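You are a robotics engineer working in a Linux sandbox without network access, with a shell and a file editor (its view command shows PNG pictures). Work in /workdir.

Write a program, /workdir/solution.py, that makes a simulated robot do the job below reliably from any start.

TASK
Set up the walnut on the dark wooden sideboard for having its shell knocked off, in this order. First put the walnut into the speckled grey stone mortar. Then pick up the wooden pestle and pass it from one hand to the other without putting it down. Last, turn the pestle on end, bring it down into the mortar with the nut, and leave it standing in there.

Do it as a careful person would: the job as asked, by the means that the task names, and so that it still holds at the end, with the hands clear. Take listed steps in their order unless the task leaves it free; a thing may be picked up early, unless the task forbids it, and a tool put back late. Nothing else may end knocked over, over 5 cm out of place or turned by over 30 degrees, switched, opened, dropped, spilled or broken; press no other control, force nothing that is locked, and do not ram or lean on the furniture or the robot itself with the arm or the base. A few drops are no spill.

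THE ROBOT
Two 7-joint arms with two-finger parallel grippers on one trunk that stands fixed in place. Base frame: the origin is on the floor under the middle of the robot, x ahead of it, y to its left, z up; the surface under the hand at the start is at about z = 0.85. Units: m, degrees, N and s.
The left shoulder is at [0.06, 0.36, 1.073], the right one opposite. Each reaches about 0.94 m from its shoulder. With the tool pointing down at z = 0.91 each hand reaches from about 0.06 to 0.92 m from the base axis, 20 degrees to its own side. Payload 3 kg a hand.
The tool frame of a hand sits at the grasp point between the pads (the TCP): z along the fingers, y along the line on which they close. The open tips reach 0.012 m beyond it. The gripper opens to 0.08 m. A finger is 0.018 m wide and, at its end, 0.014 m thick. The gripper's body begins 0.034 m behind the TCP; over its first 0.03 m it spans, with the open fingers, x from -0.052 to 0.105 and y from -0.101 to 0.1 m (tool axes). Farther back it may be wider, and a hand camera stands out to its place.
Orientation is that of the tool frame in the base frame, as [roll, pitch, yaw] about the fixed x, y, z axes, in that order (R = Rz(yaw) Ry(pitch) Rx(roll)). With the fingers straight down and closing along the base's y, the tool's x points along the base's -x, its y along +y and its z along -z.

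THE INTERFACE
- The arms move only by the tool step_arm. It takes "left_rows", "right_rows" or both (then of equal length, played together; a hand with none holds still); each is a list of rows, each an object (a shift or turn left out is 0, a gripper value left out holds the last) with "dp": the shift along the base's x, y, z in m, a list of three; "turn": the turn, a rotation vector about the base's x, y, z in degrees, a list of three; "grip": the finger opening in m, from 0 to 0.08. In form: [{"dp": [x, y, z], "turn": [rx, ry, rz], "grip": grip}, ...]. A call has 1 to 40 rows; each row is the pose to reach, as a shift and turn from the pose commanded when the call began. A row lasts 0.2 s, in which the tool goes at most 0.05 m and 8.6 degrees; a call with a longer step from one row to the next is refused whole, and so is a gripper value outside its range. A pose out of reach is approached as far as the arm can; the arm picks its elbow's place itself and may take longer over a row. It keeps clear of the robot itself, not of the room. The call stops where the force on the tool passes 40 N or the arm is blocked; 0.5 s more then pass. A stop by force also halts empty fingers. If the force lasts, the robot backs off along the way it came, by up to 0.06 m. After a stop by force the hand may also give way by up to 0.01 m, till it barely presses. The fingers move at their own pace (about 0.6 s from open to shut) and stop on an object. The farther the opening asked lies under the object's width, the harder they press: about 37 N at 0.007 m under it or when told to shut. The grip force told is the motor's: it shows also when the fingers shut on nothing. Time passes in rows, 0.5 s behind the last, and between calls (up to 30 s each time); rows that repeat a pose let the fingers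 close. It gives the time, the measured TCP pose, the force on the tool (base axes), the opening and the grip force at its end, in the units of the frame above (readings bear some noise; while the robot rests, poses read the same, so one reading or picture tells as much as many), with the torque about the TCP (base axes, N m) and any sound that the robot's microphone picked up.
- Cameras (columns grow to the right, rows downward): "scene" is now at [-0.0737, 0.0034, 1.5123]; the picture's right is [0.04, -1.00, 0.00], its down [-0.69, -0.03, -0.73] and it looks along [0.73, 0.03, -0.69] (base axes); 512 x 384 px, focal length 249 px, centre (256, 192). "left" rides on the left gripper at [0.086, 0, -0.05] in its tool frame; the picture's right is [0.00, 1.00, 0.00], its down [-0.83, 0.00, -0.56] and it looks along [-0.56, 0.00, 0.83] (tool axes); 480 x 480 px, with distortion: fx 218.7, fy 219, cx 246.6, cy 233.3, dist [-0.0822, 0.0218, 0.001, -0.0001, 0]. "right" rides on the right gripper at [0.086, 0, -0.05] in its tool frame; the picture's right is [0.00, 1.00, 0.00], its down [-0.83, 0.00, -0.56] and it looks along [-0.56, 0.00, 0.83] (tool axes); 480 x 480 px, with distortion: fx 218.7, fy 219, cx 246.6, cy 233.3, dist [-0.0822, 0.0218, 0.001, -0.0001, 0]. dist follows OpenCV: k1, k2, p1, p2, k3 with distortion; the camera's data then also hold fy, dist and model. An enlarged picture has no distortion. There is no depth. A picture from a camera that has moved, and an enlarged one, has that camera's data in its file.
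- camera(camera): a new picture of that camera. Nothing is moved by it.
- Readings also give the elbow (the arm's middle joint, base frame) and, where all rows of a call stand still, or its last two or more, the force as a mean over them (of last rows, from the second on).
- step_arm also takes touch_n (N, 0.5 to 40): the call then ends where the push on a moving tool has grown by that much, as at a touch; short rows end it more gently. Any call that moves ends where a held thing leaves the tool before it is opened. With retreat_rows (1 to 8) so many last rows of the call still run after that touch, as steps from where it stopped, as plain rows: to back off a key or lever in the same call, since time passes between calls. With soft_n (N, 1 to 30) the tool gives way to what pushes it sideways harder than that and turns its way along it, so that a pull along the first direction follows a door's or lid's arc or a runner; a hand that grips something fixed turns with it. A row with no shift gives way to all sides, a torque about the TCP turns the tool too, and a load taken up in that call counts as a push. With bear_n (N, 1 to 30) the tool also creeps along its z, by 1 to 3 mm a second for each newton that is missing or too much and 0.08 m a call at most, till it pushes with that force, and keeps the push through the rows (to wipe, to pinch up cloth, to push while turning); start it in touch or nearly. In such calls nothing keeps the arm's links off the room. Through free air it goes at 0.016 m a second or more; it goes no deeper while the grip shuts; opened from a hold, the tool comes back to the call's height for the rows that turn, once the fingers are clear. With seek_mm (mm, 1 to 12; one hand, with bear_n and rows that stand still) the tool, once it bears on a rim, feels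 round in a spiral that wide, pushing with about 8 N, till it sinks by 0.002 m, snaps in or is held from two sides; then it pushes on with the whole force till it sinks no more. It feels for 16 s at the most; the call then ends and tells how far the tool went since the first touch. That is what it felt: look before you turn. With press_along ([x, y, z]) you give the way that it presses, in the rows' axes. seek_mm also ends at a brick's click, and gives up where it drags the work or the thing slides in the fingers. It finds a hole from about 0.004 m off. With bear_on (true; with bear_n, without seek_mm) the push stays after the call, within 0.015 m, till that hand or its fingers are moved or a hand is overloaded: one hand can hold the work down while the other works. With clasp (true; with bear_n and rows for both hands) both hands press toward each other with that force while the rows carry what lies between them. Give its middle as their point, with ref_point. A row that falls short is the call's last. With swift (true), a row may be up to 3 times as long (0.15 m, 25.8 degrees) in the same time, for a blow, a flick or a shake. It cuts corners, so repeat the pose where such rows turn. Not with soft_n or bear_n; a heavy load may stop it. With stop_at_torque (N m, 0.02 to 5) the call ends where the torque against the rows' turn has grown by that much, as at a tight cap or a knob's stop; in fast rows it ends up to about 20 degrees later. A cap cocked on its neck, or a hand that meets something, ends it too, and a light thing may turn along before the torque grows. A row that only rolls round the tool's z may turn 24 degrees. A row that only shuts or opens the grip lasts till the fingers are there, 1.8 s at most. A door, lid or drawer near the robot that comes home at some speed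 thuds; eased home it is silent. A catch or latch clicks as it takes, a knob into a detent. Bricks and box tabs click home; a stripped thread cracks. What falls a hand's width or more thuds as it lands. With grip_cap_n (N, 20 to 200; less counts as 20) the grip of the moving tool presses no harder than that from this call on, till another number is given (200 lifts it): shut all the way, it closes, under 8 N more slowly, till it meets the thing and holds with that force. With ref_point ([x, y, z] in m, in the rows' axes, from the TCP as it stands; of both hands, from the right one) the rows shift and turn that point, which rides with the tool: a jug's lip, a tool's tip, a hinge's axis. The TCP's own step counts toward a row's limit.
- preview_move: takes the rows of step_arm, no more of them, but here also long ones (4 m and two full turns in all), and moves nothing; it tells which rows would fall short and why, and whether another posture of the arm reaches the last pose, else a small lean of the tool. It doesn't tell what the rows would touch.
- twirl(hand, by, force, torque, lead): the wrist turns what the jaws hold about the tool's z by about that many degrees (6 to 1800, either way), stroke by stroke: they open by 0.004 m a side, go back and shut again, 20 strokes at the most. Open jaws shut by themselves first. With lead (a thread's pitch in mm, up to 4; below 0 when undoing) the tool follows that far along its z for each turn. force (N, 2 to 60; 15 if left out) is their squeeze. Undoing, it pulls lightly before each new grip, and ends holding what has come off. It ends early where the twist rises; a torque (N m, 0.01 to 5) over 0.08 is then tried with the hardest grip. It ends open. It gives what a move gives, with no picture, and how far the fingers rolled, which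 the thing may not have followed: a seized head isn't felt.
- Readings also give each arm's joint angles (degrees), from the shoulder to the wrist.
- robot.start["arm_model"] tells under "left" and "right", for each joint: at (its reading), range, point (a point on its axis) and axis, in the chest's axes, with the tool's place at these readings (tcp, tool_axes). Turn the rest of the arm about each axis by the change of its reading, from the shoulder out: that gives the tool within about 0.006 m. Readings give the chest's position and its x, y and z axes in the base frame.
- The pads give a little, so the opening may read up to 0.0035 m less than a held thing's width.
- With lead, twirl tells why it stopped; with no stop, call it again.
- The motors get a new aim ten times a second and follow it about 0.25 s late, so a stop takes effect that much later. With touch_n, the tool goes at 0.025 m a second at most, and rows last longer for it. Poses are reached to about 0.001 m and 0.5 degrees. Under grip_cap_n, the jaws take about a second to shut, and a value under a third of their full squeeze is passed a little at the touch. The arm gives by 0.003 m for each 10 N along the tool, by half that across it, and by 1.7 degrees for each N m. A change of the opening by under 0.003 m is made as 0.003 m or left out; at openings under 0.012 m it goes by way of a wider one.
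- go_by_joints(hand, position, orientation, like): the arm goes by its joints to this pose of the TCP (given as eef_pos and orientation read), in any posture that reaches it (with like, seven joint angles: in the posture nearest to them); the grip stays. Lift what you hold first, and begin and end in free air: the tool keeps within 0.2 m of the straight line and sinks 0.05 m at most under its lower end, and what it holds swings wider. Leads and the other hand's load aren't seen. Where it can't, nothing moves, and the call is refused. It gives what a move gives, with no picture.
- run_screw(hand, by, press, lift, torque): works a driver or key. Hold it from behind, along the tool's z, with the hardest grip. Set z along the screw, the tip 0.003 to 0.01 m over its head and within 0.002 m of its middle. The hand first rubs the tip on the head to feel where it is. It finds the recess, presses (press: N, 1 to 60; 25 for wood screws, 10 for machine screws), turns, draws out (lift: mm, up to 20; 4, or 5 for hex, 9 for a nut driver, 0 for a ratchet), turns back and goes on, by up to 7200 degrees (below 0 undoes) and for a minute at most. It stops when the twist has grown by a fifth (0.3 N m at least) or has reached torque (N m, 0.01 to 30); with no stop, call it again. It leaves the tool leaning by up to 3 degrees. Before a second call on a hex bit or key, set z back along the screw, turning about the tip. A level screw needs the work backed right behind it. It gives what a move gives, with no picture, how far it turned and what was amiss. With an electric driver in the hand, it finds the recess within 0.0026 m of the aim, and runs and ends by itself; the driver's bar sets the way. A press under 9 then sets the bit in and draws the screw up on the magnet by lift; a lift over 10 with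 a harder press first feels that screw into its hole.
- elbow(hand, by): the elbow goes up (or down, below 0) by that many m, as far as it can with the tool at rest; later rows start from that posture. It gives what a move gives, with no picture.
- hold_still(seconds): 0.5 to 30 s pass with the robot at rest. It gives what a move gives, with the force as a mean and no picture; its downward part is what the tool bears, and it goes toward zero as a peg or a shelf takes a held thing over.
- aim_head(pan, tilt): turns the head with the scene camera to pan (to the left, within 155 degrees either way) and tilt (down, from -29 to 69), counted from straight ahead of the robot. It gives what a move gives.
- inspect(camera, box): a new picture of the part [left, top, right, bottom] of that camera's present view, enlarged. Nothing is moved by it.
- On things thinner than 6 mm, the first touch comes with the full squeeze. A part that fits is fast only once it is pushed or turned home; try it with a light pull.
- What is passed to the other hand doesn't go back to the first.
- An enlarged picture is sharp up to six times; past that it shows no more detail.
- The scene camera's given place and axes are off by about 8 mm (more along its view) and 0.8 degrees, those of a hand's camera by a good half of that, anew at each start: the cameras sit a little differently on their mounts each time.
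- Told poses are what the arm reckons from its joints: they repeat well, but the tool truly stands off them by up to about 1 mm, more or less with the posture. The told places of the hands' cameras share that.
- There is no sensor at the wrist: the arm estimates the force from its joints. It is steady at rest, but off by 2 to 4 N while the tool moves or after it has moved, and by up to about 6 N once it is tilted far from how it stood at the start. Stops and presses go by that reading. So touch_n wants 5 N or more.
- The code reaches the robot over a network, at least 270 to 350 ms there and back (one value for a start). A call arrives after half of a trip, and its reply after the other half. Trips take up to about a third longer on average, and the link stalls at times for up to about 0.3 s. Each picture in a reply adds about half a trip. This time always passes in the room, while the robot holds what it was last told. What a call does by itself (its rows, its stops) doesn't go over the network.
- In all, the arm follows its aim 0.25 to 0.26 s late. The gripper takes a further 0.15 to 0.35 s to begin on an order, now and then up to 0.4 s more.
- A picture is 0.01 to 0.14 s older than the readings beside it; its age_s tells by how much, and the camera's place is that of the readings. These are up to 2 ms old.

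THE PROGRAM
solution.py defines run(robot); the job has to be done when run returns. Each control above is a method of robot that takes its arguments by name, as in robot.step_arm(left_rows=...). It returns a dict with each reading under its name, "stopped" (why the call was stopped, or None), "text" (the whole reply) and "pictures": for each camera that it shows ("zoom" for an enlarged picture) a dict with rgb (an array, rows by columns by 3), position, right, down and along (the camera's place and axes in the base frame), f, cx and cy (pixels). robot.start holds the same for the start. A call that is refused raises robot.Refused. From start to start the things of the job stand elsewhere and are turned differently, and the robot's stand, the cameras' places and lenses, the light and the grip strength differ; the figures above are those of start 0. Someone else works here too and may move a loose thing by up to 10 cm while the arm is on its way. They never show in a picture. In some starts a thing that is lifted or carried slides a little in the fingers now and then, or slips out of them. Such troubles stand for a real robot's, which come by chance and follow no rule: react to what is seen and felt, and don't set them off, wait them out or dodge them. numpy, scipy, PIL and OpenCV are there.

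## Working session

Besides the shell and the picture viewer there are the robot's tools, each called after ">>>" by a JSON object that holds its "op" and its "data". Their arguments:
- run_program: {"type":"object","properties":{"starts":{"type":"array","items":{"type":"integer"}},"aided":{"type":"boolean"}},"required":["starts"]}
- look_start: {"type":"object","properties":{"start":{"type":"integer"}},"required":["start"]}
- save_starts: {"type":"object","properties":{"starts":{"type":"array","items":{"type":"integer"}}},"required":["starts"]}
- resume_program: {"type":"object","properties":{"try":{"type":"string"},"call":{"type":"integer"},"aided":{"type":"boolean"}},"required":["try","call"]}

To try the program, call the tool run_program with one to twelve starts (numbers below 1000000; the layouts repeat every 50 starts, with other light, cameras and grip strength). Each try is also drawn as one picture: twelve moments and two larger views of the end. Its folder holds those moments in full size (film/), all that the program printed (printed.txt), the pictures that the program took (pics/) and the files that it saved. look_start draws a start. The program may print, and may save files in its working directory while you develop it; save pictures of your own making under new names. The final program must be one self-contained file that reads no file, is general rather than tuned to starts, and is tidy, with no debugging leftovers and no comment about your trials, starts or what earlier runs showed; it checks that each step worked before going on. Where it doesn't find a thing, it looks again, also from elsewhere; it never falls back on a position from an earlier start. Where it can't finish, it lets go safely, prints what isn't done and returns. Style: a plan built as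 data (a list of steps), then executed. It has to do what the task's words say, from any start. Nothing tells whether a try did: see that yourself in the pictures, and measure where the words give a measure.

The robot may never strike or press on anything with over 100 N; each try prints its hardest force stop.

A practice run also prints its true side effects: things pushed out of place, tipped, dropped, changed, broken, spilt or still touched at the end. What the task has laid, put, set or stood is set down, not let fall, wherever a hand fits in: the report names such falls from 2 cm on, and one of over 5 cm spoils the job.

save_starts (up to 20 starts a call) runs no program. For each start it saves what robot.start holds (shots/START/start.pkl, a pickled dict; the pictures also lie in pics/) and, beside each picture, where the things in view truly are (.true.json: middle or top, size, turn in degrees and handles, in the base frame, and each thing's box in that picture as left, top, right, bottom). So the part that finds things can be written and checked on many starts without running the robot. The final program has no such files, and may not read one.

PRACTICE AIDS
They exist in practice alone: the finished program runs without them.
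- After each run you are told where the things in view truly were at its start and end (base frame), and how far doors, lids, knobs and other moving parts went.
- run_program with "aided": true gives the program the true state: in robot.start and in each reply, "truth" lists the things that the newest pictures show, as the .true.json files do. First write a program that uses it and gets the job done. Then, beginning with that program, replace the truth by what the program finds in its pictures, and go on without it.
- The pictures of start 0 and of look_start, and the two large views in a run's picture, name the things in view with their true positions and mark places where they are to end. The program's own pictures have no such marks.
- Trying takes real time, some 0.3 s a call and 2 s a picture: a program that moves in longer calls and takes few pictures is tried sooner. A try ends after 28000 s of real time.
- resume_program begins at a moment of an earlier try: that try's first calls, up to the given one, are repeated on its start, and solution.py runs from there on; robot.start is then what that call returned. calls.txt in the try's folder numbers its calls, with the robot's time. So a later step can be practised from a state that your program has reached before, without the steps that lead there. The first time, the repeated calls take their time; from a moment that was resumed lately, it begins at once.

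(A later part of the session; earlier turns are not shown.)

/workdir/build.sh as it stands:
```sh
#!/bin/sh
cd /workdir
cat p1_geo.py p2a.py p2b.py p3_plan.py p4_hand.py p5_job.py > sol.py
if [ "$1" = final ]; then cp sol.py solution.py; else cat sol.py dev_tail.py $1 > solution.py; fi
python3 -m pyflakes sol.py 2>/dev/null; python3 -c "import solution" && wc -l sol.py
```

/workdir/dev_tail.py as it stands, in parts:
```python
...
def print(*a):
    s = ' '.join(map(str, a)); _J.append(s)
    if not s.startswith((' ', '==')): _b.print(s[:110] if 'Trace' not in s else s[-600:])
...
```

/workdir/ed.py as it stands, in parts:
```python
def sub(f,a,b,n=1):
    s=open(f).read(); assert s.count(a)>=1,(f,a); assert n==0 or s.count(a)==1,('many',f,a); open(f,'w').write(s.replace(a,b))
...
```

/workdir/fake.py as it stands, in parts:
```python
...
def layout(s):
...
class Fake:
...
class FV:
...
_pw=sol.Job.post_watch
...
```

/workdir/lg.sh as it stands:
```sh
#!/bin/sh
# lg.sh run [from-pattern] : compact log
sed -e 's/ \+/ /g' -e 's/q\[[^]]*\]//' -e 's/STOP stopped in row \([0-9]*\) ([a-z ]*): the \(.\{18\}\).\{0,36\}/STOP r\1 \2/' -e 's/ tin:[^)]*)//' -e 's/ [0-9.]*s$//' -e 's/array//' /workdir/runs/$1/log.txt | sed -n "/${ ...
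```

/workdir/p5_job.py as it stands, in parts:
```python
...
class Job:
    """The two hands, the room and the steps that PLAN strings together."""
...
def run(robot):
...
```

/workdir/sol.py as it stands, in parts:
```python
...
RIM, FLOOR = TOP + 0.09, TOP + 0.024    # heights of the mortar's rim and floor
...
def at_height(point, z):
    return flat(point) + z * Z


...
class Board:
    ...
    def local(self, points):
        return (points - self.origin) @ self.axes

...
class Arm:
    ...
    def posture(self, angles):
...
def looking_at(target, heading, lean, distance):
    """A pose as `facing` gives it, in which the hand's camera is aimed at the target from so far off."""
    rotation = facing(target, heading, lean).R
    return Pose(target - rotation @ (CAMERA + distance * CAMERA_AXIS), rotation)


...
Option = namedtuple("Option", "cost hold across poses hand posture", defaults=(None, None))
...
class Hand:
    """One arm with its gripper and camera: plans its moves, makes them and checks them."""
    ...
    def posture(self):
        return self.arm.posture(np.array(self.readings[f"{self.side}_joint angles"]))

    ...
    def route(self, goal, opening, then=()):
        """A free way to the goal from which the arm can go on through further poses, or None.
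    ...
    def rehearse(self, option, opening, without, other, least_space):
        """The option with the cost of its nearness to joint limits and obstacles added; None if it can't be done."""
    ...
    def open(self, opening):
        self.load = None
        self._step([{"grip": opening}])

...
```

```bash
cd /workdir && cat ft.sh fake.py | head -150; nproc
```

```text
#!/bin/sh
# ft.sh from mid to
cd /workdir; export OMP_NUM_THREADS=1; timeout 570 python3 fake.py $1 $2 > /tmp/f0.txt 2>&1 & timeout 570 python3 fake.py $2 $3 > /tmp/f1.txt 2>&1; wait; cat /tmp/f0.txt /tmp/f1.txt > /tmp/f.txt
"""offline planner test with a kinematic fake robot and true-state vision"""
import sys,time,io,contextlib,numpy as np,dv,sol
from sol import *
np.set_printoptions(precision=2,suppress=True,linewidth=200)
N={'walnut':'walnut','pestle':'boxwood pestle','mortar':'mortar','tin':'beeswax tin','block':'felt polishing block'}
def layout(s):
    th=dv.truth(s%30); o,ex,ey=dv.board(th); b=Board(o+.177*ex-.05*ey,ex)
    T={n:Thing(np.array(th[m]['centre']),unit(turn(Z,th[m]['yaw'])@X+.045*Z) if n=='pestle' else Z) for n,m in N.items() if m in th}
    if s>=1000:
        r=np.random.default_rng(s); R=Room(); R.board=b; R.things=T
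        while 1:
            c=at_height(T['mortar'].centre+turn(Z,r.uniform(-80,80))@X*r.uniform(.083,.12),MIDDLE['walnut'])
            if R.distance(c[None],['walnut','mortar'])[0]>.03 and b.inset(c)>.03: T['walnut']=Thing(c,Z); break
    elif s>=30:
        r=np.random.default_rng(s)
        T['pestle']=Thing(T['pestle'].centre,turn(Z,r.uniform(0,360))@T['pestle'].axis)
        n=r.choice(['walnut','pestle','mortar'])
        for i in range(100):
            c=T[n].centre+turn(Z,r.uniform(0,360))@X*r.uniform(.04,.1); R=Room(); R.board=b; R.things=T
            rad={'walnut':.018,'pestle':.074,'mortar':.065}[n]
            if R.distance(c[None],[n])[0]>rad+.03 and b.inset(c)>rad*.8+.015: T[n]=Thing(c,T[n].axis); break
    return b,T
class Fake:
    class Refused(Exception): pass
    def __init__(s,n):
        s.start=dv.start(n%30); s.r=dict(s.start); s.board,s.T=layout(n); s.held={}; s.t=0; s.log=[]
        ch=Pose(np.array(s.r['chest position']),np.array(s.r['chest axes']).T); s.arm={h:Arm(s.r['arm_model'][h],ch,1) for h in('left','right')}
    def hold_still(s,seconds): s.t+=seconds; return dict(s.r,stopped=None)
    def elbow(s,hand,by):
        a=s.arm[hand]; P=a.posture(np.array(s.r[hand+'_joint angles'])); T=P.tool; z0=P.points[3,2]
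        for i in range(200):
            J=np.vstack([np.cross(P.axes,P.tool.p-P.points).T,P.axes.T]); n=np.linalg.svd(J)[2][-1]
            Q=[q[0] for q in (a.follow(a.posture(P.angles+k*n),[T]) for k in(1.5,-1.5)) if q]; Q=max(Q+[P],key=lambda q:q.points[3,2])
            if Q is P or Q.points[3,2]>z0+by: break
            P=Q
        s.r[hand+'_joint angles']=P.angles; s.log.append('elb'); s.t+=2; return s.r
    def step_arm(s,touch_n=None,**kw):
        (k,rows),=kw.items(); h=k[:-5]; a=s.arm[h]; P=a.posture(np.array(s.r[h+'_joint angles'])); p0=P.tool; stop=None; last=np.zeros(6); lee=99
        for row in rows:
            cur=np.r_[row.get('dp',[0,0,0]),row.get('turn',[0,0,0])]; assert length(cur[:3]-last[:3])<=.05 and length(cur[3:]-last[3:])<=8.6,(cur,last); last=cur
            Q=a.follow(P,[Pose(p0.p+cur[:3],Rotation.from_rotvec(cur[3:],degrees=True).as_matrix()@p0.R)])
            if not Q: break
            P=Q[0]; s.t+=.2; lee=min(lee,a.leeway(P))
            if h in s.held:
                n,hold=s.held[h]; old=s.T[n]; s.T[n]=to_base(P.tool,hold)
                if n=='mortar' and length(s.T['walnut'].centre-old.centre)<.04: s.T['walnut']=Thing(s.T['walnut'].centre+s.T[n].centre-old.centre,Z)
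                if touch_n and n=='pestle' and s.T[n].axis[2]<-.9 and s.T[n].centre[2]<FLOOR+.074: stop='touch'; break
            if h not in s.held and touch_n==12:
                if row is rows[0]: rk=to_tool(p0,s.T['pestle']); s.log.append(h[0].upper()+' rake')
                s.T['pestle']=to_base(P.tool,rk)
            if 'grip' in row:
                shut=len(rows)==1 and row['grip']<.03 and row['grip']<s.r[h+'_opening']
                s.r[h+'_opening']=row['grip']; was=s.held.pop(h,None); s.r[h+'_gripper_force']=20*shut
                if was and was[0]=='walnut' and length(flat(s.T['walnut'].centre-s.T['mortar'].centre))<.04: s.T['walnut']=Thing(at_height(s.T['walnut'].centre+[.001,.002,0],FLOOR+.0155),Z)
                if shut:
                    n='mortar' if row['grip']<.01 else 'walnut' if length(s.T['walnut'].centre-P.tool.p)<.02 else 'pestle'; hold=to_tool(P.tool,s.T[n]); hold=Thing(hold.centre*[1,n=='mortar',1],hold.axis); s.held[h]=n,hold
                    s.r[h+'_opening']=.014 if n=='mortar' else .033 if n=='walnut' else .0205 if hold.centre@hold.axis>0 else .0355
                    s.log.append(f"{h[0].upper()}{n[0]} sl{np.degrees(np.arctan2(hold.axis[0],hold.axis[2])):.0f} lee{a.leeway(P):.0f}")
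                elif len(rows)==1 and row['grip']<.045: s.log.append(f"rel{angle_between(P.tool.R[:,2],-Z):.0f} lee{a.leeway(P):.0f}")
        s.t+=1; s.r.update({h+'_joint angles':P.angles,h+'_eef_pos':P.tool.p,h+'_orientation':Rotation.from_matrix(P.tool.R).as_euler('xyz',degrees=True),'stopped':stop})
        if V: print(h,len(rows),P.tool.p,np.round(P.angles))
        return s.r
import os
def why(h,o,opening,without):
    out=[]
    for lw in(False,True):
        lim=h.arm.limits.copy(); h.arm.limits=lim*0+[-999,999]
        P=h.arm.follow(h.posture,path(h.pose,o.poses[0],.12,lw)+o.poses[1:]); h.arm.limits=lim
        if not P: out.append('far'); continue
        A=np.array([p.angles for p in P]); m=np.minimum(A-lim[:,0],lim[:,1]-A)
        if m.min()<2: out.append(f'j{m.min(0).argmin()+1}:{m.min():.0f}/{m[-len(o.poses):].min():.0f}'); continue
        c=[]
        for p in P[-len(o.poses):]:
            L=h.arm.links(p); pts=p.tool.p+hand_points(opening)@p.tool.R.T; C=np.vstack([L.centres,pts]); r=np.r_[L.radii,np.zeros(len(pts))]; d={}
            for i,b in enumerate(FIXTURES): d[f'fix{i}']=box_distance(h.room.board.local(C),b[None])-r
            for n,t in h.room.things.items():
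                if n not in without: R=Room(); R.things={n:t}; d[n]=R.distance(C)-r
            d['top']=(C[:,2]-r-TOP)*np.where(r>0,1,10)
            if 0:
                O=h.other.arm.links(h.other.posture); d['ohand']=box_distance((C-h.other.pose.p)@h.other.pose.R,hand_boxes(h.other.opening))-r
                for i in range(len(O.radii)): d[f'olink{i}']=length(C-O.centres[i])-O.radii[i]-r
            k=min(d,key=lambda k:d[k].min()); i=d[k].argmin(); c.append((round(d[k].min()*1000),k,f'L{i}' if r[i] else np.round((C[i]-p.tool.p)@p.tool.R*1000).astype(int).tolist()))
        out.append(str(min(c,key=lambda c:c[0])))
    return out
if os.environ.get('WHY'):
    _c=sol.Hand.choose; sol.MOST_SETBACKS=0
    def choose(h,options,opening,without=(),**k):
        options=list(options); r=_c(h,options,opening,without,**k); fn=sys._getframe(1).f_code.co_name
        if r is None and fn in os.environ['WHY']:
            print('NONE',h.side,fn,len(options),file=sys.stderr); rows=[(o,why(h,o,opening,without)) for o in options]
            rows.sort(key=lambda r:-max([int(w[1:].split(',')[0]) for w in r[1] if w[0]=='(']+[-500+int(w.split('/')[1]) for w in r[1] if w[0]=='j']+[-999]))
            for o,w in rows[:3]: print('   z',o.poses[-1].R[:,2],'x',o.poses[-1].R[:,0],w,file=sys.stderr)
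        if r and 'ALL' in os.environ['WHY']: print('  chose',fn,h.side,f'{r.cost:.2f}',r.poses[-1].p,r.poses[-1].R[:,2],why(h,r,opening,without))
        return r
    sol.Hand.choose=choose
class FV:
    hands=[]
    def scale(s,p): return 1000
    def shows(s,p): return np.ones(1,bool)
sol.register=lambda v,*a:v
_pw=sol.Job.post_watch
def pw(j,h,o):
    _pw(j,h,o); j.robot.log.append('NOWATCH' if h.is_parked() else f"W{length(h.pose.p-j.room.things['mortar'].centre):.2f}/{abs(h.pose.R[:,1]@o.tool.R[:,1]):.1f}")
sol.Job.post_watch=pw
V=len(sys.argv)==2
for n in range(int(sys.argv[1]),int(sys.argv[-1])+V):
    F=Fake(n); sol.Hand.look=lambda h:FV(); sol.find_board=lambda v:F.board; sol.Hand.past_load=lambda h,v:v; sol.fit=lambda v,n,t,*a,**k:(F.T[n],1)
    sol.find_things=lambda v,b,w:{k:(t,1) for k,t in F.T.items() if k in w}
    sol.find_nut_in_mortar=lambda *a:F.T['walnut']; sol.find_held_pestle=sol.find_pestle_in_mortar=lambda *a:F.T['pestle']
    t0=time.process_time(); out=io.StringIO()
    with contextlib.redirect_stdout(sys.stdout if V else out): sol.run(F)
    L=out.getvalue().splitlines()
    print(n,f'{F.t:.0f}s cpu{time.process_time()-t0:.0f}',' | '.join(F.log),'' if len(L)<2 else f'\n    !! {len(L)} {L[0]} ... {L[-1][:30]}',flush=True)
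2
```

```bash
cd /workdir && ls runs/021_start25; sed -n '37,42p' runs/021_start25/calls.txt | cut -c1-600; sed -n 45,56p runs/021_start25/log.txt | cut -c1-200
```

```text
calls.txt
film
film.png
log.txt
looks.pkl
pics
printed.txt
solution.py
37 110.2 s step_arm
38 111.6 s step_arm
39 114.4 s step_arm
40 115.8 s hold_still
41 117.2 s step_arm
42 123.2 s step_arm
  31 t96 R n5 [ 590 -120  949] o36.5/37 F[-1.4 -1.1 -3.5] q[ 11  22  22 108 -31  68 -42]  pestle@[0.59, -0.07, 0.948]/-89/0 
  32 t101 L n16 [618  35 985] o49.9/0 F[ 2.6 -3.1  2.4] q[ -2  33  20  98  56  77 -76]   
  33 look right
  34 look left
     held pestle:[-0.7 -1.4  1.7] yaw -89.3/-89.0 tilt 1.4/0 (array([-44.2,   0.9, -20.6]), 67.1, -0.5) 0.2s
  35 t107 L n16 [590 -26 949] o49.9/0 F[ 1.8 -4.3  1.5] q[  2  36  23 100  59  69 -78]   
  36 t109 L n1 [590 -26 949] o20.9/37 F[ 0.5 -4.5  2.2] q[  2  36  23 100  60  69 -79]   
  37 t110 R n1 [ 590 -120  949] o56.5/0 F[ 0.4 -2.1 -2.5] q[ 11  22  22 108 -31  68 -43]   
  38 t112 R n3 [ 591 -141  995] o56.5/0 F[-1.2 -2.1 -2.4] q[  9  16  22 109 -28  71 -47]   
== stand the pestle in the mortar (cpu 26s)
  39 t114 R n10 [ 640   37 1150] o80.1/0 F[-1.  -3.2 -0.4] q[  9  18  28  89  -1  58 -34]   
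Setback at 'stand the pestle in the mortar': the right hand fell short of its goal.
```

```bash
cd /workdir && time ./ft.sh 30 42 54; cut -c1-200 /tmp/f.txt
```

```text
30 102s cpu10 Rw sl180 lee58 | rel0 lee42 | Rp sl90 lee18 | Lp sl-35 lee48 | W0.30/0.1 | rel35 lee53 | elb 
31 101s cpu5 Rw sl180 lee38 | rel0 lee63 | Rp sl90 lee54 | Lp sl-35 lee37 | W0.36/0.3 | rel35 lee40 | elb 
32 107s cpu10 Lw sl-150 lee24 | rel0 lee47 | Lp sl90 lee67 | Rp sl-35 lee59 | W0.30/0.1 | rel35 lee27 | elb 
33 102s cpu9 Lw sl-170 lee27 | rel0 lee54 | Rp sl102 lee58 | Lp sl-35 lee27 | W0.36/0.4 | rel35 lee46 
34 104s cpu10 Rw sl180 lee63 | rel0 lee51 | Rp sl90 lee55 | Lp sl-35 lee39 | W0.36/0.4 | rel35 lee39 | elb 
35 109s cpu15 Lw sl180 lee42 | rel0 lee51 | Lp sl66 lee64 | Rp sl-35 lee63 | W0.36/0.3 | rel35 lee38 | elb 
36 110s cpu9 Rw sl180 lee47 | rel0 lee33 | Lp sl90 lee54 | Rp sl-35 lee37 | W0.30/0.1 | rel35 lee52 | elb 
37 100s cpu6 Lw sl180 lee51 | rel0 lee46 | Lp sl90 lee37 | Rp sl-48 lee50 | W0.36/0.4 | rel48 lee32 | elb 
38 112s cpu6 Rw sl180 lee62 | rel0 lee31 | Rp sl90 lee41 | Lp sl-48 lee39 | W0.36/0.4 | rel48 lee33 | elb 
39 115s cpu24 Lw sl-150 lee15 | rel0 lee16 | Rp sl66 lee37 | Lp sl-48 lee16 | W0.43/0.7 | rel48 lee32 | elb | elb 
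40 111s cpu5 Lw sl180 lee61 | rel0 lee18 | Rp sl90 lee60 | Lp sl-48 lee47 | W0.36/0.4 | rel48 lee37 | elb | elb 
41 103s cpu8 Lw sl-150 lee14 | rel0 lee66 | Lp sl90 lee29 | Rp sl-35 lee34 | W0.36/0.3 | rel35 lee34 | elb 
42 100s cpu5 Rw sl180 lee62 | rel0 lee38 | Rp sl90 lee44 | Lp sl-35 lee24 | W0.36/0.4 | rel35 lee48 | elb 
43 103s cpu3 Rw sl180 lee59 | rel0 lee27 | Lp sl90 lee37 | Rp sl-35 lee48 | W0.36/0.4 | rel35 lee58 | elb 
44 147s cpu11 Rw sl-170 lee61 | elb | Lw sl180 lee61 | rel0 lee55 | Rp sl78 lee45 | Lp sl-35 lee46 | W0.36/0.4 | rel35 lee41 
    !! 2 Setback at 'put the walnut into the mortar': the right hand doesn't reach into the mortar. ... Done: the walnut is in the mor
45 102s cpu5 Rw sl180 lee15 | rel0 lee50 | Rp sl90 lee64 | Lp sl-35 lee30 | W0.30/0.1 | rel35 lee33 
46 96s cpu3 Lw sl180 lee41 | rel0 lee58 | Lp sl90 lee41 | Rp sl-35 lee37 | W0.30/0.1 | rel35 lee56 
47 131s cpu11 Rw sl180 lee59 | rel6 lee13 | Lp sl-90 lee58 | Rp sl90 lee64 | Lp sl-48 lee50 | W0.36/0.6 | rel48 lee34 | elb 
48 107s cpu5 Lw sl180 lee54 | rel0 lee57 | Rp sl90 lee55 | Lp sl-35 lee27 | NOWATCH | NOWATCH | rel35 lee55 | elb 
49 107s cpu6 Lw sl180 lee27 | rel0 lee50 | Rp sl90 lee57 | Lp sl-35 lee46 | W0.36/0.4 | rel35 lee44 
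50 104s cpu5 Lw sl180 lee48 | rel0 lee58 | Rp sl90 lee56 | Lp sl-35 lee47 | W0.36/0.4 | rel35 lee43 
51 132s cpu8 Rw sl180 lee30 | rel0 lee57 | Lp sl-90 lee30 | Rp sl90 lee54 | Lp sl-35 lee35 | W0.36/0.4 | rel35 lee34 | elb | elb 
52 50s cpu18 Rw sl-170 lee63 | rel0 lee65 | elb 
    !! 5 Setback at 'grip the pestle': neither hand can get at the pestle. ... Not done: grip the pestle; lif
53 104s cpu10 Rw sl180 lee45 | rel12 lee5 | Lp sl90 lee38 | Rp sl-35 lee47 | W0.36/0.4 | rel35 lee32 | elb 
real	1m58.702s
user	3m28.215s
sys	0m0.201s
```

```bash
cd /workdir && cat > /tmp/q.py <<'E'
import sys; sys.argv=['x','0','0']
exec(open('fake.py').read())
for n in (52,48):
    b,T=layout(n)
    print(n,'board',b.origin,b.axes[:,0])
    for k,t in T.items(): print('  ',k,np.round(t.centre,3).tolist(),np.round(b.local(t.centre),3).tolist(),t.axis)
E
PYTHONPATH=. python3 /tmp/q.py; WHY='<genexpr>' timeout 300 python3 fake.py 52 53 2>&1 | cut -c1-220 | head -40
```

```text
NONE left <genexpr> 63
   z [ 0.21 -0.28 -0.94] x [-0.56  0.75 -0.35] ["(-1, 'fix0', [-21, 102, -34])", 'j7:-208/-208']
   z [ 0.1  -0.13 -0.99] x [-0.59  0.79 -0.16] ["(-6, 'fix0', [-21, 102, -34])", 'j7:-216/-216']
   z [-0.03  0.04 -1.  ] x [-0.6   0.8   0.04] ["(-19, 'fix0', [-26, 102, -125])", 'j7:-219/-219']
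NONE right <genexpr> 63
   z [ 0.29 -0.39 -0.87] x [ 0.52 -0.7   0.49] ["(3, 'fix0', [21, -102, -34])", 'j7:-149/-149']
   z [ 0.21 -0.28 -0.94] x [-0.56  0.75 -0.35] ["(-1, 'fix0', [-21, 102, -34])", 'j7:-47/-47']
   z [ 0.2  -0.27 -0.94] x [ 0.56 -0.76  0.33] ["(-2, 'fix0', [21, -102, -34])", 'j7:-143/-143']
NONE left <genexpr> 63
   z [ 0.1   0.44 -0.89] x [0.21 0.87 0.45] ["(-37, 'fix0', [21, 102, -34])", 'j7:-182/-182']
   z [ 0.06  0.24 -0.97] x [0.22 0.94 0.25] ["(-38, 'fix0', [21, 102, -34])", 'j7:-176/-176']
   z [ 0.01  0.04 -1.  ] x [0.23 0.97 0.04] ["(-40, 'fix0', [26, 102, -70])", 'j7:-166/-166']
NONE right <genexpr> 63
   z [ 0.1   0.44 -0.89] x [0.21 0.87 0.45] ["(-37, 'fix0', [21, 102, -34])", 'j7:-21/-21']
   z [-0.13  0.49 -0.86] x [0.31 0.85 0.43] ["(-77, 'top', [-9, 42, 12])", 'j7:-22/-22']
   z [ 0.33  0.38 -0.86] x [0.1  0.9  0.43] ["(-77, 'top', [-9, -42, 12])", 'j7:-13/-13']
NONE left <genexpr> 63
   z [ 0.21 -0.28 -0.94] x [-0.56  0.75 -0.35] ["(-5, 'mortar', [21, -68, -70])", 'j7:-206/-206']
   z [ 0.29 -0.39 -0.87] x [ 0.52 -0.7   0.49] ["(-5, 'mortar', [21, 102, -52])", 'j7:-60/-60']
   z [-0.03  0.04 -1.  ] x [-0.6   0.8   0.04] ["(-6, 'mortar', [21, -79, -34])", 'j7:-220/-220']
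NONE right <genexpr> 63
   z [ 0.29 -0.39 -0.87] x [ 0.52 -0.7   0.49] ["(-5, 'mortar', [21, 102, -52])", 'j7:-154/-154']
   z [-0.03  0.04 -1.  ] x [-0.6   0.8   0.04] ["(-6, 'mortar', [21, -79, -34])", 'j7:-52/-52']
   z [ 0.1  -0.13 -0.99] x [-0.59  0.79 -0.16] ["(-6, 'mortar', [26, -70, -70])", 'j7:-46/-46']
NONE left <genexpr> 63
   z [ 0.1   0.44 -0.89] x [0.21 0.87 0.45] ["(-8, 'fix0', [21, 102, -34])", 'j7:-186/-186']
   z [ 0.06  0.24 -0.97] x [0.22 0.94 0.25] ["(-10, 'fix0', [21, 102, -34])", 'j7:-178/-178']
   z [ 0.01  0.04 -1.  ] x [0.23 0.97 0.04] ["(-12, 'fix0', [26, 102, -70])", 'j7:-167/-167']
NONE right <genexpr> 63
   z [ 0.1   0.44 -0.89] x [0.21 0.87 0.45] ["(-8, 'fix0', [21, 102, -34])", 'j7:-17/-17']
   z [ 0.26 -0.02 -0.96] x [0.23 0.97 0.04] ['j7:-20/-20', "(-56, 'top', [-9, -42, 12])"]
   z [ 0.3   0.19 -0.93] x [0.17 0.95 0.24] ['j7:-11/-11', "(-70, 'top', [-9, -42, 12])"]
NONE left <genexpr> 63
   z [-0.04  0.   -1.  ] x [-1.    0.06  0.04] ["(-3, 'mortar', [64, -8, -66])", 'j7:-274/-274']
   z [ 0.35 -0.02 -0.94] x [-0.94  0.05 -0.35] ["(-5, 'walnut', [82, 15, -47])", 'j7:-307/-307']
   z [ 0.33 -0.02 -0.94] x [ 0.94 -0.05  0.33] ['j7:-120/-120', "(-5, 'mortar', [-31, -17, -82])"]
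NONE right <genexpr> 63
   z [-0.04  0.   -1.  ] x [-1.    0.06  0.04] ["(-3, 'mortar', [64, -8, -66])", 'j7:-99/-99']
   z [ 0.35 -0.02 -0.94] x [-0.94  0.05 -0.35] ["(-5, 'walnut', [82, 15, -47])", 'j7:-83/-83']
   z [ 0.33 -0.02 -0.94] x [ 0.94 -0.05  0.33] ["(-6, 'mortar', [-31, -17, -82])", 'j7:-102/-102']Traceback (most recent call last):
  File "/tmp/q.py", line 2, in <module>
    exec(open('fake.py').read())
    ~~~~^^^^^^^^^^^^^^^^^^^^^^^^
  File "<string>", line 2, in <module>
  File "/workdir/dv.py", line 1, in <module>
    import json,numpy as np,cv2
ModuleNotFoundError: No module named 'cv2'
```

```bash
cd /workdir && cp /tmp/q.py q_tmp.py && python3 q_tmp.py; rm q_tmp.py; (time ./ft.sh 0 15 30) 2>&1 | grep real; cut -c1-160 /tmp/f.txt
```

```text
52 board [0.82 0.34 0.  ] [ 1.   -0.04  0.  ]
   walnut [0.643, -0.011, 0.865] [-0.159, -0.359, 0.865] [0. 0. 1.]
   pestle [0.755, -0.008, 0.866] [-0.047, -0.351, 0.866] [-0.6   0.8   0.04]
   mortar [0.545, 0.07, 0.895] [-0.26, -0.281, 0.895] [0. 0. 1.]
   tin [0.543, -0.109, 0.865] [-0.255, -0.46, 0.865] [0. 0. 1.]
   block [0.528, -0.228, 0.872] [-0.266, -0.58, 0.872] [0. 0. 1.]
48 board [0.79 0.43 0.  ] [1.   0.09 0.  ]
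   walnut [0.567, 0.074, 0.865] [-0.252, -0.336, 0.865] [0. 0. 1.]
   pestle [0.431, 0.21, 0.866] [-0.375, -0.187, 0.866] [0.99 0.1  0.04]
   mortar [0.712, 0.145, 0.895] [-0.101, -0.279, 0.895] [0. 0. 1.]
   tin [0.516, -0.056, 0.865] [-0.315, -0.46, 0.865] [0. 0. 1.]
   block [0.517, -0.176, 0.872] [-0.325, -0.58, 0.872] [0. 0. 1.]
real	2m41.206s
0 105s cpu9 Rw sl180 lee58 | rel0 lee42 | Lp sl90 lee25 | Rp sl-35 lee66 | W0.36/0.4 | rel35 lee48 | elb | elb 
1 99s cpu5 Rw sl180 lee38 | rel0 lee63 | Rp sl90 lee51 | Lp sl-35 lee37 | W0.36/0.3 | rel35 lee40 | elb 
2 104s cpu9 Lw sl-150 lee24 | rel0 lee21 | Lp sl90 lee59 | Rp sl-48 lee44 | W0.36/0.3 | rel48 lee35 
3 100s cpu11 Lw sl-170 lee27 | rel0 lee54 | Lp sl78 lee32 | Rp sl-35 lee56 | W0.36/0.4 | rel35 lee33 | elb 
4 105s cpu6 Rw sl-150 lee44 | rel0 lee51 | Rp sl90 lee37 | Lp sl-35 lee39 | W0.36/0.4 | rel35 lee39 | elb 
5 104s cpu6 Lw sl180 lee42 | rel0 lee19 | Rp sl90 lee64 | Lp sl-48 lee50 | W0.43/0.7 | rel48 lee34 
6 103s cpu9 Rw sl180 lee47 | rel0 lee33 | Rp sl90 lee22 | Lp sl-48 lee27 | W0.36/0.4 | rel48 lee35 | elb 
7 104s cpu5 Lw sl180 lee51 | rel0 lee46 | Rp sl102 lee65 | Lp sl-62 lee23 | W0.43/0.7 | rel62 lee41 
8 102s cpu5 Rw sl-150 lee39 | rel0 lee31 | Rp sl90 lee55 | Lp sl-48 lee25 | W0.36/0.4 | rel48 lee43 | elb 
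9 106s cpu12 Lw sl-150 lee11 | rel0 lee16 | Rp sl90 lee49 | Lp sl-48 lee39 | W0.36/0.6 | rel48 lee25 
10 100s cpu4 Lw sl180 lee59 | rel0 lee18 | Lp sl90 lee30 | Rp sl-48 lee61 | W0.43/0.7 | rel48 lee36 | elb 
11 107s cpu7 Lw sl-150 lee14 | rel0 lee49 | Rp sl102 lee38 | Lp sl-35 lee37 | W0.36/0.4 | rel35 lee41 
12 100s cpu5 Rw sl180 lee62 | rel0 lee38 | Rp sl90 lee63 | Lp sl-35 lee24 | W0.36/0.4 | rel35 lee48 | elb 
13 97s cpu3 Rw sl180 lee59 | rel0 lee27 | Rp sl90 lee47 | Lp sl-35 lee37 | W0.36/0.4 | rel35 lee50 | elb 
14 98s cpu18 Rw sl-170 lee61 | rel6 lee6 | Rp sl66 lee45 | Lp sl-35 lee12 | W0.36/0.4 | rel35 lee41 
15 106s cpu5 Rw sl-170 lee35 | rel0 lee40 | elb | Lp sl90 lee49 | Rp sl-35 lee57 | W0.36/0.4 | rel35 lee51 | elb 
16 96s cpu4 Rw sl180 lee55 | rel0 lee54 | Rp sl90 lee45 | Lp sl-35 lee37 | W0.30/0.1 | rel35 lee53 
17 113s cpu19 Rw sl180 lee59 | rel6 lee13 | Lp sl66 lee55 | Rp sl-48 lee7 | W0.36/0.6 | rel48 lee42 | elb | elb 
18 102s cpu5 Lw sl180 lee54 | rel0 lee57 | Lp sl90 lee28 | Rp sl-35 lee33 | NOWATCH | NOWATCH | rel35 lee28 | elb 
19 113s cpu6 Lw sl180 lee27 | rel0 lee14 | Rp sl90 lee56 | Lp sl-48 lee50 | W0.36/0.6 | rel48 lee20 | elb 
20 132s cpu10 Lw sl180 lee17 | rel0 lee50 | Lp sl67 lee24 | Lp sl90 lee16 | Rp sl-35 lee50 | NOWATCH | W0.30/0.1 | rel35 lee34 | elb | elb 
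21 108s cpu7 Rw sl180 lee30 | rel0 lee43 | Rp sl90 lee49 | Lp sl-48 lee49 | W0.36/0.3 | rel48 lee36 | elb 
22 126s cpu12 Rw sl180 lee65 | rel0 lee60 | R rake | R rake | Rp sl90 lee53 | Lp sl-35 lee27 | W0.30/0.1 | rel35 lee36 
23 98s cpu8 Rw sl180 lee45 | rel12 lee9 | Rp sl90 lee30 | Lp sl-48 lee36 | W0.36/0.4 | rel48 lee36 
24 107s cpu4 Lw sl180 lee47 | rel0 lee67 | Rp sl90 lee26 | Lp sl-35 lee26 | W0.30/0.1 | rel35 lee50 
25 114s cpu23 elb | Lw sl180 lee50 | rel0 lee56 | Rp sl66 lee6 | Lp sl-35 lee55 | W0.36/0.4 | rel35 lee30 | elb 
26 102s cpu11 Rw sl180 lee62 | rel0 lee45 | Rp sl90 lee59 | Lp sl-48 lee54 | W0.36/0.6 | rel48 lee38 | elb 
27 106s cpu10 Rw sl180 lee38 | rel6 lee12 | Lp sl90 lee18 | Rp sl-35 lee48 | W0.36/0.1 | rel35 lee50 
28 111s cpu19 Rw sl180 lee68 | rel18 lee7 | Lp sl66 lee20 | Rp sl-48 lee8 | W0.36/0.4 | rel48 lee46 | elb 
29 109s cpu17 Rw sl180 lee49 | rel0 lee52 | elb | Lp sl66 lee18 | Rp sl-35 lee60 | W0.36/0.4 | rel35 lee50 
```

```bash
cd /workdir && cat > q_tmp.py <<'E'
import sys; sys.argv=['x','0','0']
exec(open('fake.py').read())
def pw(j,hand,other):
    target = at_height(j.room.things["mortar"].centre, RIM + 0.04)
    print('hand',hand.side,hand.pose.p,hand.posture.angles,'other now',hand.other.pose.p,'then',other.tool.p)
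    for heading, lean, distance in product((25, 45, 65, 85, 105), (10, 24), (0.32, 0.39, 0.46)):
        pose = looking_at(target, -heading * hand.outward, lean, distance)
        o=hand.rehearse(Option(0,None,None,[pose]),0.08,(),other,0.035)
        print(heading,lean,distance,pose.p, o and round(o.cost,2), o and bool(hand.route(pose,0.08)))
    _pw(j,hand,other)
sol.Job.post_watch=pw
n=18
F=Fake(n); sol.Hand.look=lambda h:FV(); sol.find_board=lambda v:F.board; sol.Hand.past_load=lambda h,v:v; sol.fit=lambda v,n,t,*a,**k:(F.T[n],1)
sol.find_things=lambda v,b,w:{k:(t,1) for k,t in F.T.items() if k in w}
sol.find_nut_in_mortar=lambda *a:F.T['walnut']; sol.find_held_pestle=sol.find_pestle_in_mortar=lambda *a:F.T['pestle']
sol.run(F)
E
python3 q_tmp.py | head -70
```

```text
hand left [0.47 0.23 1.04] [  7.75 -18.39   9.57 143.18   3.68  55.03 -75.26] other now [0.47 0.09 0.99] then [0.64 0.17 1.08]
25 10 0.32 [0.59 0.2  1.18] None None
25 10 0.39 [0.55 0.22 1.23] None None
25 10 0.46 [0.51 0.24 1.28] None None
25 24 0.32 [0.56 0.22 1.14] None None
25 24 0.39 [0.5  0.24 1.18] None None
25 24 0.46 [0.45 0.27 1.21] None None
45 10 0.32 [0.62 0.24 1.18] None None
45 10 0.39 [0.59 0.27 1.23] None None
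45 10 0.46 [0.55 0.31 1.28] None None
45 24 0.32 [0.59 0.27 1.14] None None
45 24 0.39 [0.55 0.31 1.18] None None
45 24 0.46 [0.51 0.35 1.21] None None
65 10 0.32 [0.66 0.26 1.18] None None
65 10 0.39 [0.64 0.31 1.23] None None
65 10 0.46 [0.62 0.35 1.28] None None
65 24 0.32 [0.64 0.3  1.14] None None
65 24 0.39 [0.61 0.36 1.18] None None
65 24 0.46 [0.59 0.41 1.21] None None
85 10 0.32 [0.7  0.27 1.18] None None
85 10 0.39 [0.7  0.32 1.23] None None
85 10 0.46 [0.69 0.37 1.28] None None
85 24 0.32 [0.7  0.32 1.14] None None
85 24 0.39 [0.69 0.38 1.18] None None
85 24 0.46 [0.69 0.44 1.21] None None
105 10 0.32 [0.75 0.27 1.18] None None
105 10 0.39 [0.76 0.32 1.23] None None
105 10 0.46 [0.77 0.36 1.28] None None
105 24 0.32 [0.76 0.31 1.14] None None
105 24 0.39 [0.77 0.37 1.18] None None
105 24 0.46 [0.79 0.43 1.21] None None
hand left [0.42 0.52 1.15] [-23.12 -29.87  -0.71 136.55  -0.37  73.32 -23.62] other now [0.64 0.17 1.08] then [0.64 0.17 1.08]
25 10 0.32 [0.59 0.2  1.18] None None
25 10 0.39 [0.55 0.22 1.23] None None
25 10 0.46 [0.51 0.24 1.28] None None
25 24 0.32 [0.56 0.22 1.14] None None
25 24 0.39 [0.5  0.24 1.18] None None
25 24 0.46 [0.45 0.27 1.21] None None
45 10 0.32 [0.62 0.24 1.18] None None
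45 10 0.39 [0.59 0.27 1.23] None None
45 10 0.46 [0.55 0.31 1.28] None None
45 24 0.32 [0.59 0.27 1.14] None None
45 24 0.39 [0.55 0.31 1.18] None None
45 24 0.46 [0.51 0.35 1.21] None None
65 10 0.32 [0.66 0.26 1.18] None None
65 10 0.39 [0.64 0.31 1.23] None None
65 10 0.46 [0.62 0.35 1.28] None None
65 24 0.32 [0.64 0.3  1.14] None None
65 24 0.39 [0.61 0.36 1.18] None None
65 24 0.46 [0.59 0.41 1.21] None None
85 10 0.32 [0.7  0.27 1.18] None None
85 10 0.39 [0.7  0.32 1.23] None None
85 10 0.46 [0.69 0.37 1.28] None None
85 24 0.32 [0.7  0.32 1.14] None None
85 24 0.39 [0.69 0.38 1.18] None None
85 24 0.46 [0.69 0.44 1.21] None None
105 10 0.32 [0.75 0.27 1.18] None None
105 10 0.39 [0.76 0.32 1.23] None None
105 10 0.46 [0.77 0.36 1.28] None None
105 24 0.32 [0.76 0.31 1.14] None None
105 24 0.39 [0.77 0.37 1.18] None None
105 24 0.46 [0.79 0.43 1.21] None None
Done: the walnut is in the mortar, and the pestle has changed hands and stands in it.
```

```bash
cd /workdir && sed -i 's/product((25, 45, 65, 85, 105), (10, 24), (0.32, 0.39, 0.46))/product((25, 45, 65, 85, 105), (10, 24, 38), (0.32, 0.39, 0.46, 0.53))/' q_tmp.py && python3 q_tmp.py | grep -v 'None None'
```

```text
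hand left [0.47 0.23 1.04] [  7.75 -18.39   9.57 143.18   3.68  55.03 -75.26] other now [0.47 0.09 0.99] then [0.64 0.17 1.08]
25 38 0.53 [0.34 0.32 1.16] 1.71 True
45 24 0.53 [0.46 0.39 1.25] 0.03 True
45 38 0.46 [0.47 0.39 1.14] 0.05 True
45 38 0.53 [0.42 0.43 1.16] 0.05 True
65 38 0.39 [0.6  0.39 1.11] 0.06 True
65 38 0.46 [0.57 0.45 1.14] 0.06 True
65 38 0.53 [0.54 0.51 1.16] 0.06 True
hand left [0.42 0.52 1.15] [-23.12 -29.87  -0.71 136.55  -0.37  73.32 -23.62] other now [0.64 0.17 1.08] then [0.64 0.17 1.08]
45 24 0.53 [0.46 0.39 1.25] 0.06 True
45 38 0.46 [0.47 0.39 1.14] 0.08 True
45 38 0.53 [0.42 0.43 1.16] 0.08 True
65 38 0.39 [0.6  0.39 1.11] 0.13 True
65 38 0.46 [0.57 0.45 1.14] 0.13 True
65 38 0.53 [0.54 0.51 1.16] 0.14 True
Done: the walnut is in the mortar, and the pestle has changed hands and stands in it.
```

```bash
cd /workdir && rm q_tmp.py && cat ed.py x_room.py && python3 - <<'E'
from ed import *
sub('p5_job.py','''(10, 24), (0.32, 0.39, 0.46)):
            pose = looking_at(target, -heading * hand.outward, lean, distance)
            ways.append(Option(8 * distance + abs(pose.R[:, 1] @ other.tool.R[:, 1]), None, None, [pose]))''','''(10, 24, 37), (0.32, 0.39, 0.46, 0.53)):
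            pose = looking_at(target, -heading * hand.outward, lean, distance)
            cost = 8 * distance + abs(pose.R[:, 1] @ other.tool.R[:, 1]) + (lean > 30)
            ways.append(Option(cost, None, None, [pose]))''')
E
./build.sh x_room.py; python3 fake.py 18 19
```

```text
def sub(f,a,b,n=1):
    s=open(f).read(); assert s.count(a)>=1,(f,a); assert n==0 or s.count(a)==1,('many',f,a); open(f,'w').write(s.replace(a,b))
def between(f,a,b,new):
    s=open(f).read(); i=s.index(a); j=s.index(b,i+1) if b else len(s); open(f,'w').write(s[:i]+new+s[j:])

_wg = Job.walnut_grip
def _wg2(job, least):
    import sys
    if not job.mortar_home and sys._getframe(1).f_code.co_name == 'grip_walnut': return None
    return _wg(job, least)
Job.walnut_grip = _wg2
1598 sol.py
18 104s cpu5 Lw sl180 lee54 | rel0 lee57 | Lp sl90 lee28 | Rp sl-35 lee33 | W0.35/0.7 | rel35 lee28 | elb 
```

>>> {"op": "run_program", "data": {"starts": [18,13], "aided": true}}

```text
start 18: the program ran to its end; ended at 193 s after 82 calls; force stops 0; side effects: none; picture: runs/022_start18/film.png
truly, at the start (base frame, m): walnut middle [0.567, 0.074, 0.865], turned 161.0 degrees; mortar middle [0.712, 0.145, 0.895], turned -122.0 degrees; boxwood pestle middle [0.512, 0.217, 0.866], turned -134.0 degrees; tone arm middle [0.501, 0.457, 0.969], turned to 0.0 degrees (shut 0.0, open 48.0); felt polishing block middle [0.517, -0.176, 0.872], turned -85.0 degrees; beeswax tin middle [0.516, -0.056, 0.865], turned -85.0 degrees; record player knob middle [0.316, 0.447, 0.896], turned to 0.0 degrees (shut 0.0, open 90.0); record platter middle [0.476, 0.659, 0.945], turned to -0.0 degrees (shut 0.0, open 360.0); record player middle [0.481, 0.614, 0.904], turned -85.0 degrees
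truly, at the end (base frame, m): walnut middle [0.732, 0.147, 0.889], turned -70.0 degrees; mortar middle [0.714, 0.146, 0.895], turned -124.0 degrees; boxwood pestle middle [0.697, 0.146, 0.948], turned 67.0 degrees; tone arm middle [0.501, 0.457, 0.969], turned to 0.0 degrees (shut 0.0, open 48.0); record platter middle [0.476, 0.659, 0.945], turned to -0.0 degrees (shut 0.0, open 360.0); record player middle [0.481, 0.614, 0.904], turned -85.0 degrees; record player knob middle [0.316, 0.447, 0.896], turned to 0.0 degrees (shut 0.0, open 90.0); record player plug middle [0.795, 0.383, 0.97], turned -85.0 degrees; record player cord middle [0.75, 0.446, 0.87]
truly, parts that move: tone arm turns from 0 (shut) to 48 (open) degrees: 0 at the start, 0 to 0 on the way, 0 at the end; record player knob turns from 0 (shut) to 90 (open) degrees: 0 at the start, 0 to 0 on the way, 0 at the end; record platter turns from 0 (shut) to 360 (open) degrees: -0 at the start, -0 to -0 on the way, -0 at the end; right sideboard drawer slides from 0 (shut) to 316 (open) mm: 0 at the start, 0 to 0 on the way, 0 at the end; middle sideboard drawer slides from 0 (shut) to 316 (open) mm: 0 at the start, 0 to 0 on the way, 0 at the end
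Setback at 'lift the pestle and pass it to the other hand': the pestle has left the right hand.
Done: the walnut is in the mortar, and the pestle has changed hands and stands in it.

start 13: the program ran to its end; ended at 205 s after 85 calls; force stops 0; side effects: none; picture: runs/022_start13/film.png
truly, at the start (base frame, m): walnut middle [0.627, -0.147, 0.865], turned -168.0 degrees; mortar middle [0.713, 0.043, 0.895], turned -76.0 degrees; boxwood pestle middle [0.477, 0.159, 0.866], turned -60.0 degrees; mortar top [0.713, 0.043, 0.874], turned -76.0 degrees; record player plug middle [0.821, 0.347, 0.97], turned -87.0 degrees; tone arm middle [0.531, 0.434, 0.969], turned to 0.0 degrees (shut 0.0, open 48.0); felt polishing block middle [0.512, -0.2, 0.872], turned -87.0 degrees; beeswax tin middle [0.516, -0.079, 0.865], turned -87.0 degrees; record player cord middle [0.779, 0.412, 0.87]
truly, at the end (base frame, m): walnut middle [0.735, 0.049, 0.89], turned -56.0 degrees; mortar middle [0.715, 0.04, 0.895], turned -82.0 degrees; boxwood pestle middle [0.698, 0.034, 0.948], turned 85.0 degrees; mortar top [0.715, 0.04, 0.874], turned -82.0 degrees; tone arm middle [0.531, 0.434, 0.969], turned to 0.0 degrees (shut 0.0, open 48.0); record platter middle [0.515, 0.636, 0.945], turned to -0.0 degrees (shut 0.0, open 360.0); record player knob middle [0.346, 0.433, 0.896], turned to 0.0 degrees (shut 0.0, open 90.0); record player middle [0.517, 0.592, 0.904], turned -87.0 degrees; felt polishing block middle [0.512, -0.2, 0.872], turned -87.0 degrees
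truly, parts that move: tone arm turns from 0 (shut) to 48 (open) degrees: 0 at the start, 0 to 0 on the way, 0 at the end; record player knob turns from 0 (shut) to 90 (open) degrees: 0 at the start, 0 to 0 on the way, 0 at the end; record platter turns from 0 (shut) to 360 (open) degrees: -0 at the start, -0 to -0 on the way, -0 at the end; right sideboard drawer slides from 0 (shut) to 316 (open) mm: 0 at the start, 0 to 0 on the way, 0 at the end; middle sideboard drawer slides from 0 (shut) to 316 (open) mm: 0 at the start, 0 to 0 on the way, 0 at the end
Setback at 'put the walnut into the mortar': the walnut has left the left hand.
Done: the walnut is in the mortar, and the pestle has changed hands and stands in it.
```

```bash
cd /workdir && ./lg.sh 022_start18 'lift the' | head -60; echo; ./lg.sh 022_start13 'put the' | head -30
```

```text
== lift the pestle and pass it to the other hand (cpu 15s)
 49 t112 R n16 [477 181 944] o26.6/0 F[0.7 1.3 0.2]  STOP r4 held thing left the pestle@[0.513, 0.216, 0.866]/-133/2 
Setback at 'lift the pestle and pass it to the other hand': the pestle has left the right hand.
== grip the pestle (cpu 17s)
 51 t117 R n13 [ 440 -160 1200] o79.8/0 F[ 0. 3.1 -0.3]  
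 52 look right mount [ 3.9 -5.2 -3.6 0.2] q0.96
 found mortar:[ 1. 11.1 0. ](0.93) pestle:[-0.8 9.2 -0. ] yaw -132.2/-133.0 tilt 2.6/2(0.91) block:[-6.5 4. 0. ](0.63)
 53 t122 R n12 [481 191 985] o55.8/0 F[0.9 0.4 0.4]  
 found mortar:[0. 2.8 0. ](0.91) pestle:[-0.8 1.2 -0. ] yaw -132.3/-133.0 tilt 2.6/2(0.95)
 55 t127 R n15 [480 181 912] o55.8/0 F[-0.2 0.5 1.1]  
 found pestle:[-1. 0. -0.] yaw -132.1/-133.0 tilt 2.6/2(0.93)
 57 t131 R n9 [479 179 867] o55.8/0 F[0.7 0.1 1.7]  
 58 t133 R n1 [479 179 868] o36.5/25 F[ 0.5 -0.3 1.6]  
== lift the pestle and pass it to the other hand (cpu 20s)
 59 t139 R n16 [547 93 948] o36.5/24 F[ 1.9 1.6 -1.6]  pestle@[0.531, 0.14, 0.949]/-71/0 
 60 t145 L n19 [494 237 991] o49.9/0 F[-1.7 -1.9 0.3]  
 held pestle:[ 0.9 -1.7 0.4] yaw -70.3/-71.0 tilt 0.1/0 (([-47.8, -1.2, -0.6]), 90.0, 0.0)
 63 t150 L n15 [517 181 950] o49.9/0 F[-1.2 0.4 0.7]  
 64 t151 L n1 [517 181 950] o21.0/22 F[-1. 0.4 0.8]  
 65 t153 R n1 [547 93 949] o56.5/0 F[ 0.2 0.4 -1.1]  
 66 t154 R n4 [560 55 998] o56.5/0 F[ 0.5 1.2 -0.5]  
== stand the pestle in the mortar (cpu 22s)
 67 t157 R n9 [ 617 -62 1176] o80.0/0 F[0.6 2.4 2.1]  
 68 t163 L n25 [ 634 163 1079] o21.0/22 F[-2.4 -2.3 0.6]  pestle@[0.635, 0.164, 1.036]/40/90 
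 70 look right mount [ 3.9 -5.2 -3.6 0.2] q0.96
 held pestle:[0.5 0.4 0.7] yaw -68.6/34.0 tilt 89.8/90 (([-23.1, -0.6, 35.9]), -35.0, 0.0)
 found mortar:[-0.1 1.9 0. ](0.81)
 in mortar walnut:[-0.4 -0.1 0.5]
 71 t167 L n7 [ 694 145 1033] o21.0/22 F[-1.4 -0.6 1.5]  pestle@[0.695, 0.145, 0.99]/69/90 
 72 t171 L n14 [697 145 991] o21.0/22 F[-0.7 -0.8 2.4]  STOP r14 force on the tool  walnut@[0.732, 0.147, 0.889]/-70/0 pestle@[0.697, 0.145, 0.948]/155/90 
 73 t172 L n1 [697 145 991] o25.9/0 F[-0.5 -1.5 2.2]  
 75 t175 L n1 [697 145 991] o49.9/0 F[-0.5 -1.6 2.2]  
 76 t177 L n6 [ 645 155 1064] o49.9/0 F[-1.7 -0.8 0.4]  
== see that the pestle stays standing (cpu 24s)
 79 look right mount [ 3.9 -5.2 -3.6 0.2] q0.96
 in mortar pestle:[3.8 4.6 1. ] yaw 54.2/67.0 tilt 85.5/90 4.5
== take the hands clear (cpu 24s)
 80 t186 L n24 [ 486 413 1125] o49.9/0 F[-0.5 -1.3 -1.2]  
 81 t189 L n10 [ 420 519 1150] o49.9/0 F[-1.4 -1.7 -1. ]  
 82 t193 R n15 [ 419 -520 1151] o80.0/0 F[-0.4 0.1 0.4]  
Done: the walnut is in the mortar, and the pestle has changed hands and stands in it.

== put the walnut into the mortar (cpu 9s)
 24 t59 L n28 [652 -92 976] o23.9/0 F[ 0.6 -2.3 -1.9]  STOP r14 held thing left the walnut@[0.591, -0.174, 0.869]/-9/104 
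Setback at 'put the walnut into the mortar': the walnut has left the left hand.
 25 hold_still walnut@[0.574, -0.191, 0.866]/-88/53
== grip the walnut (cpu 9s)
 26 t66 L n20 [ 440 220 1200] o80.1/0 F[-0.9 -0.1 -2.1]  
 27 look left mount [-5.1 -0.4 0. 0.3] q1.00
 found mortar:[-1.8 -1.8 0. ](1.00) pestle:[-0.1 -1.7 -0. ] yaw -60.3/-60.0 tilt 2.6/2(0.90) walnut:[-0.6 -6.3 -0.5](0.89) block:[-2.4 -0.4 0. ](0.72)
 28 t75 L n14 [ 590 -192 986] o69.9/0 F[-1.3 -0.6 -0.5]  
 found walnut:[ 1. -0.4 -0.5](0.89) block:[-3.3 -0.4 0. ](0.58)
 30 t81 L n16 [ 582 -190 910] o69.9/0 F[-0.7 -0.7 0.2]  
 found walnut:[ 0.3 -0.1 -0.5](0.88) block:[-0.7 -0.3 0. ](0.61)
 32 t85 L n9 [ 575 -191 867] o69.9/0 F[-2.3 -1.1 -0.8]  
 33 t86 L n1 [ 575 -191 867] o33.3/31 F[-2.3 -1.1 -0.9]  
 34 t89 L n8 [ 590 -191 986] o33.3/30 F[-1.5 -0.1 -3. ]  walnut@[0.589, -0.192, 0.985]/-87/53 
== put the walnut into the mortar (cpu 15s)
 35 t92 L n7 [696 6 976] o33.3/30 F[ 0. -0.7 -2. ]  walnut@[0.695, 0.006, 0.975]/-115/46 
 found mortar:[ 0.3 -0.2 0. ](1.00)
 37 t96 L n8 [732 71 931] o33.3/30 F[ 0.5 -0.1 1.5]  walnut@[0.731, 0.072, 0.931]/-115/46 
 38 t98 L n5 [731 72 908] o33.3/30 F[-1.4 -1.8 0.5]  walnut@[0.73, 0.072, 0.907]/-115/46 
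 39 t99 L n2 [740 72 909] o33.3/30 F[-2.2 0.9 -0.5]  walnut@[0.74, 0.072, 0.908]/-115/46 
 40 t100 L n1 [740 72 909] o39.3/0 F[-2.4 1.4 -0.8]  walnut@[0.748, 0.076, 0.891]/-78/77 
 42 t104 L n5 [731 72 976] o39.3/0 F[-0.5 -0.2 -0.2]  walnut@[0.751, 0.079, 0.89]/-51/90 
== slide the mortar back if it was moved (cpu 16s)
 43 t106 L n6 [702 21 998] o39.3/0 F[ 0.6 0.6 -0.9]  
 found mortar:[-0.1 -0.5 0. ](1.00)
 45 t108 L n5 [703 22 973] o39.3/0 F[-1.5 -0.1 -1.7]  
 found walnut:[ 28. 1.9 -24.5](0.63)
 47 t112 L n9 [702 22 928] o39.3/0 F[ 0.3 -0.8 0.5]  
 48 t114 L n1 [702 24 929] o14.6/19 F[-3.2 3.1 1.9]  walnut@[0.751, 0.077, 0.89]/-52/90 
```

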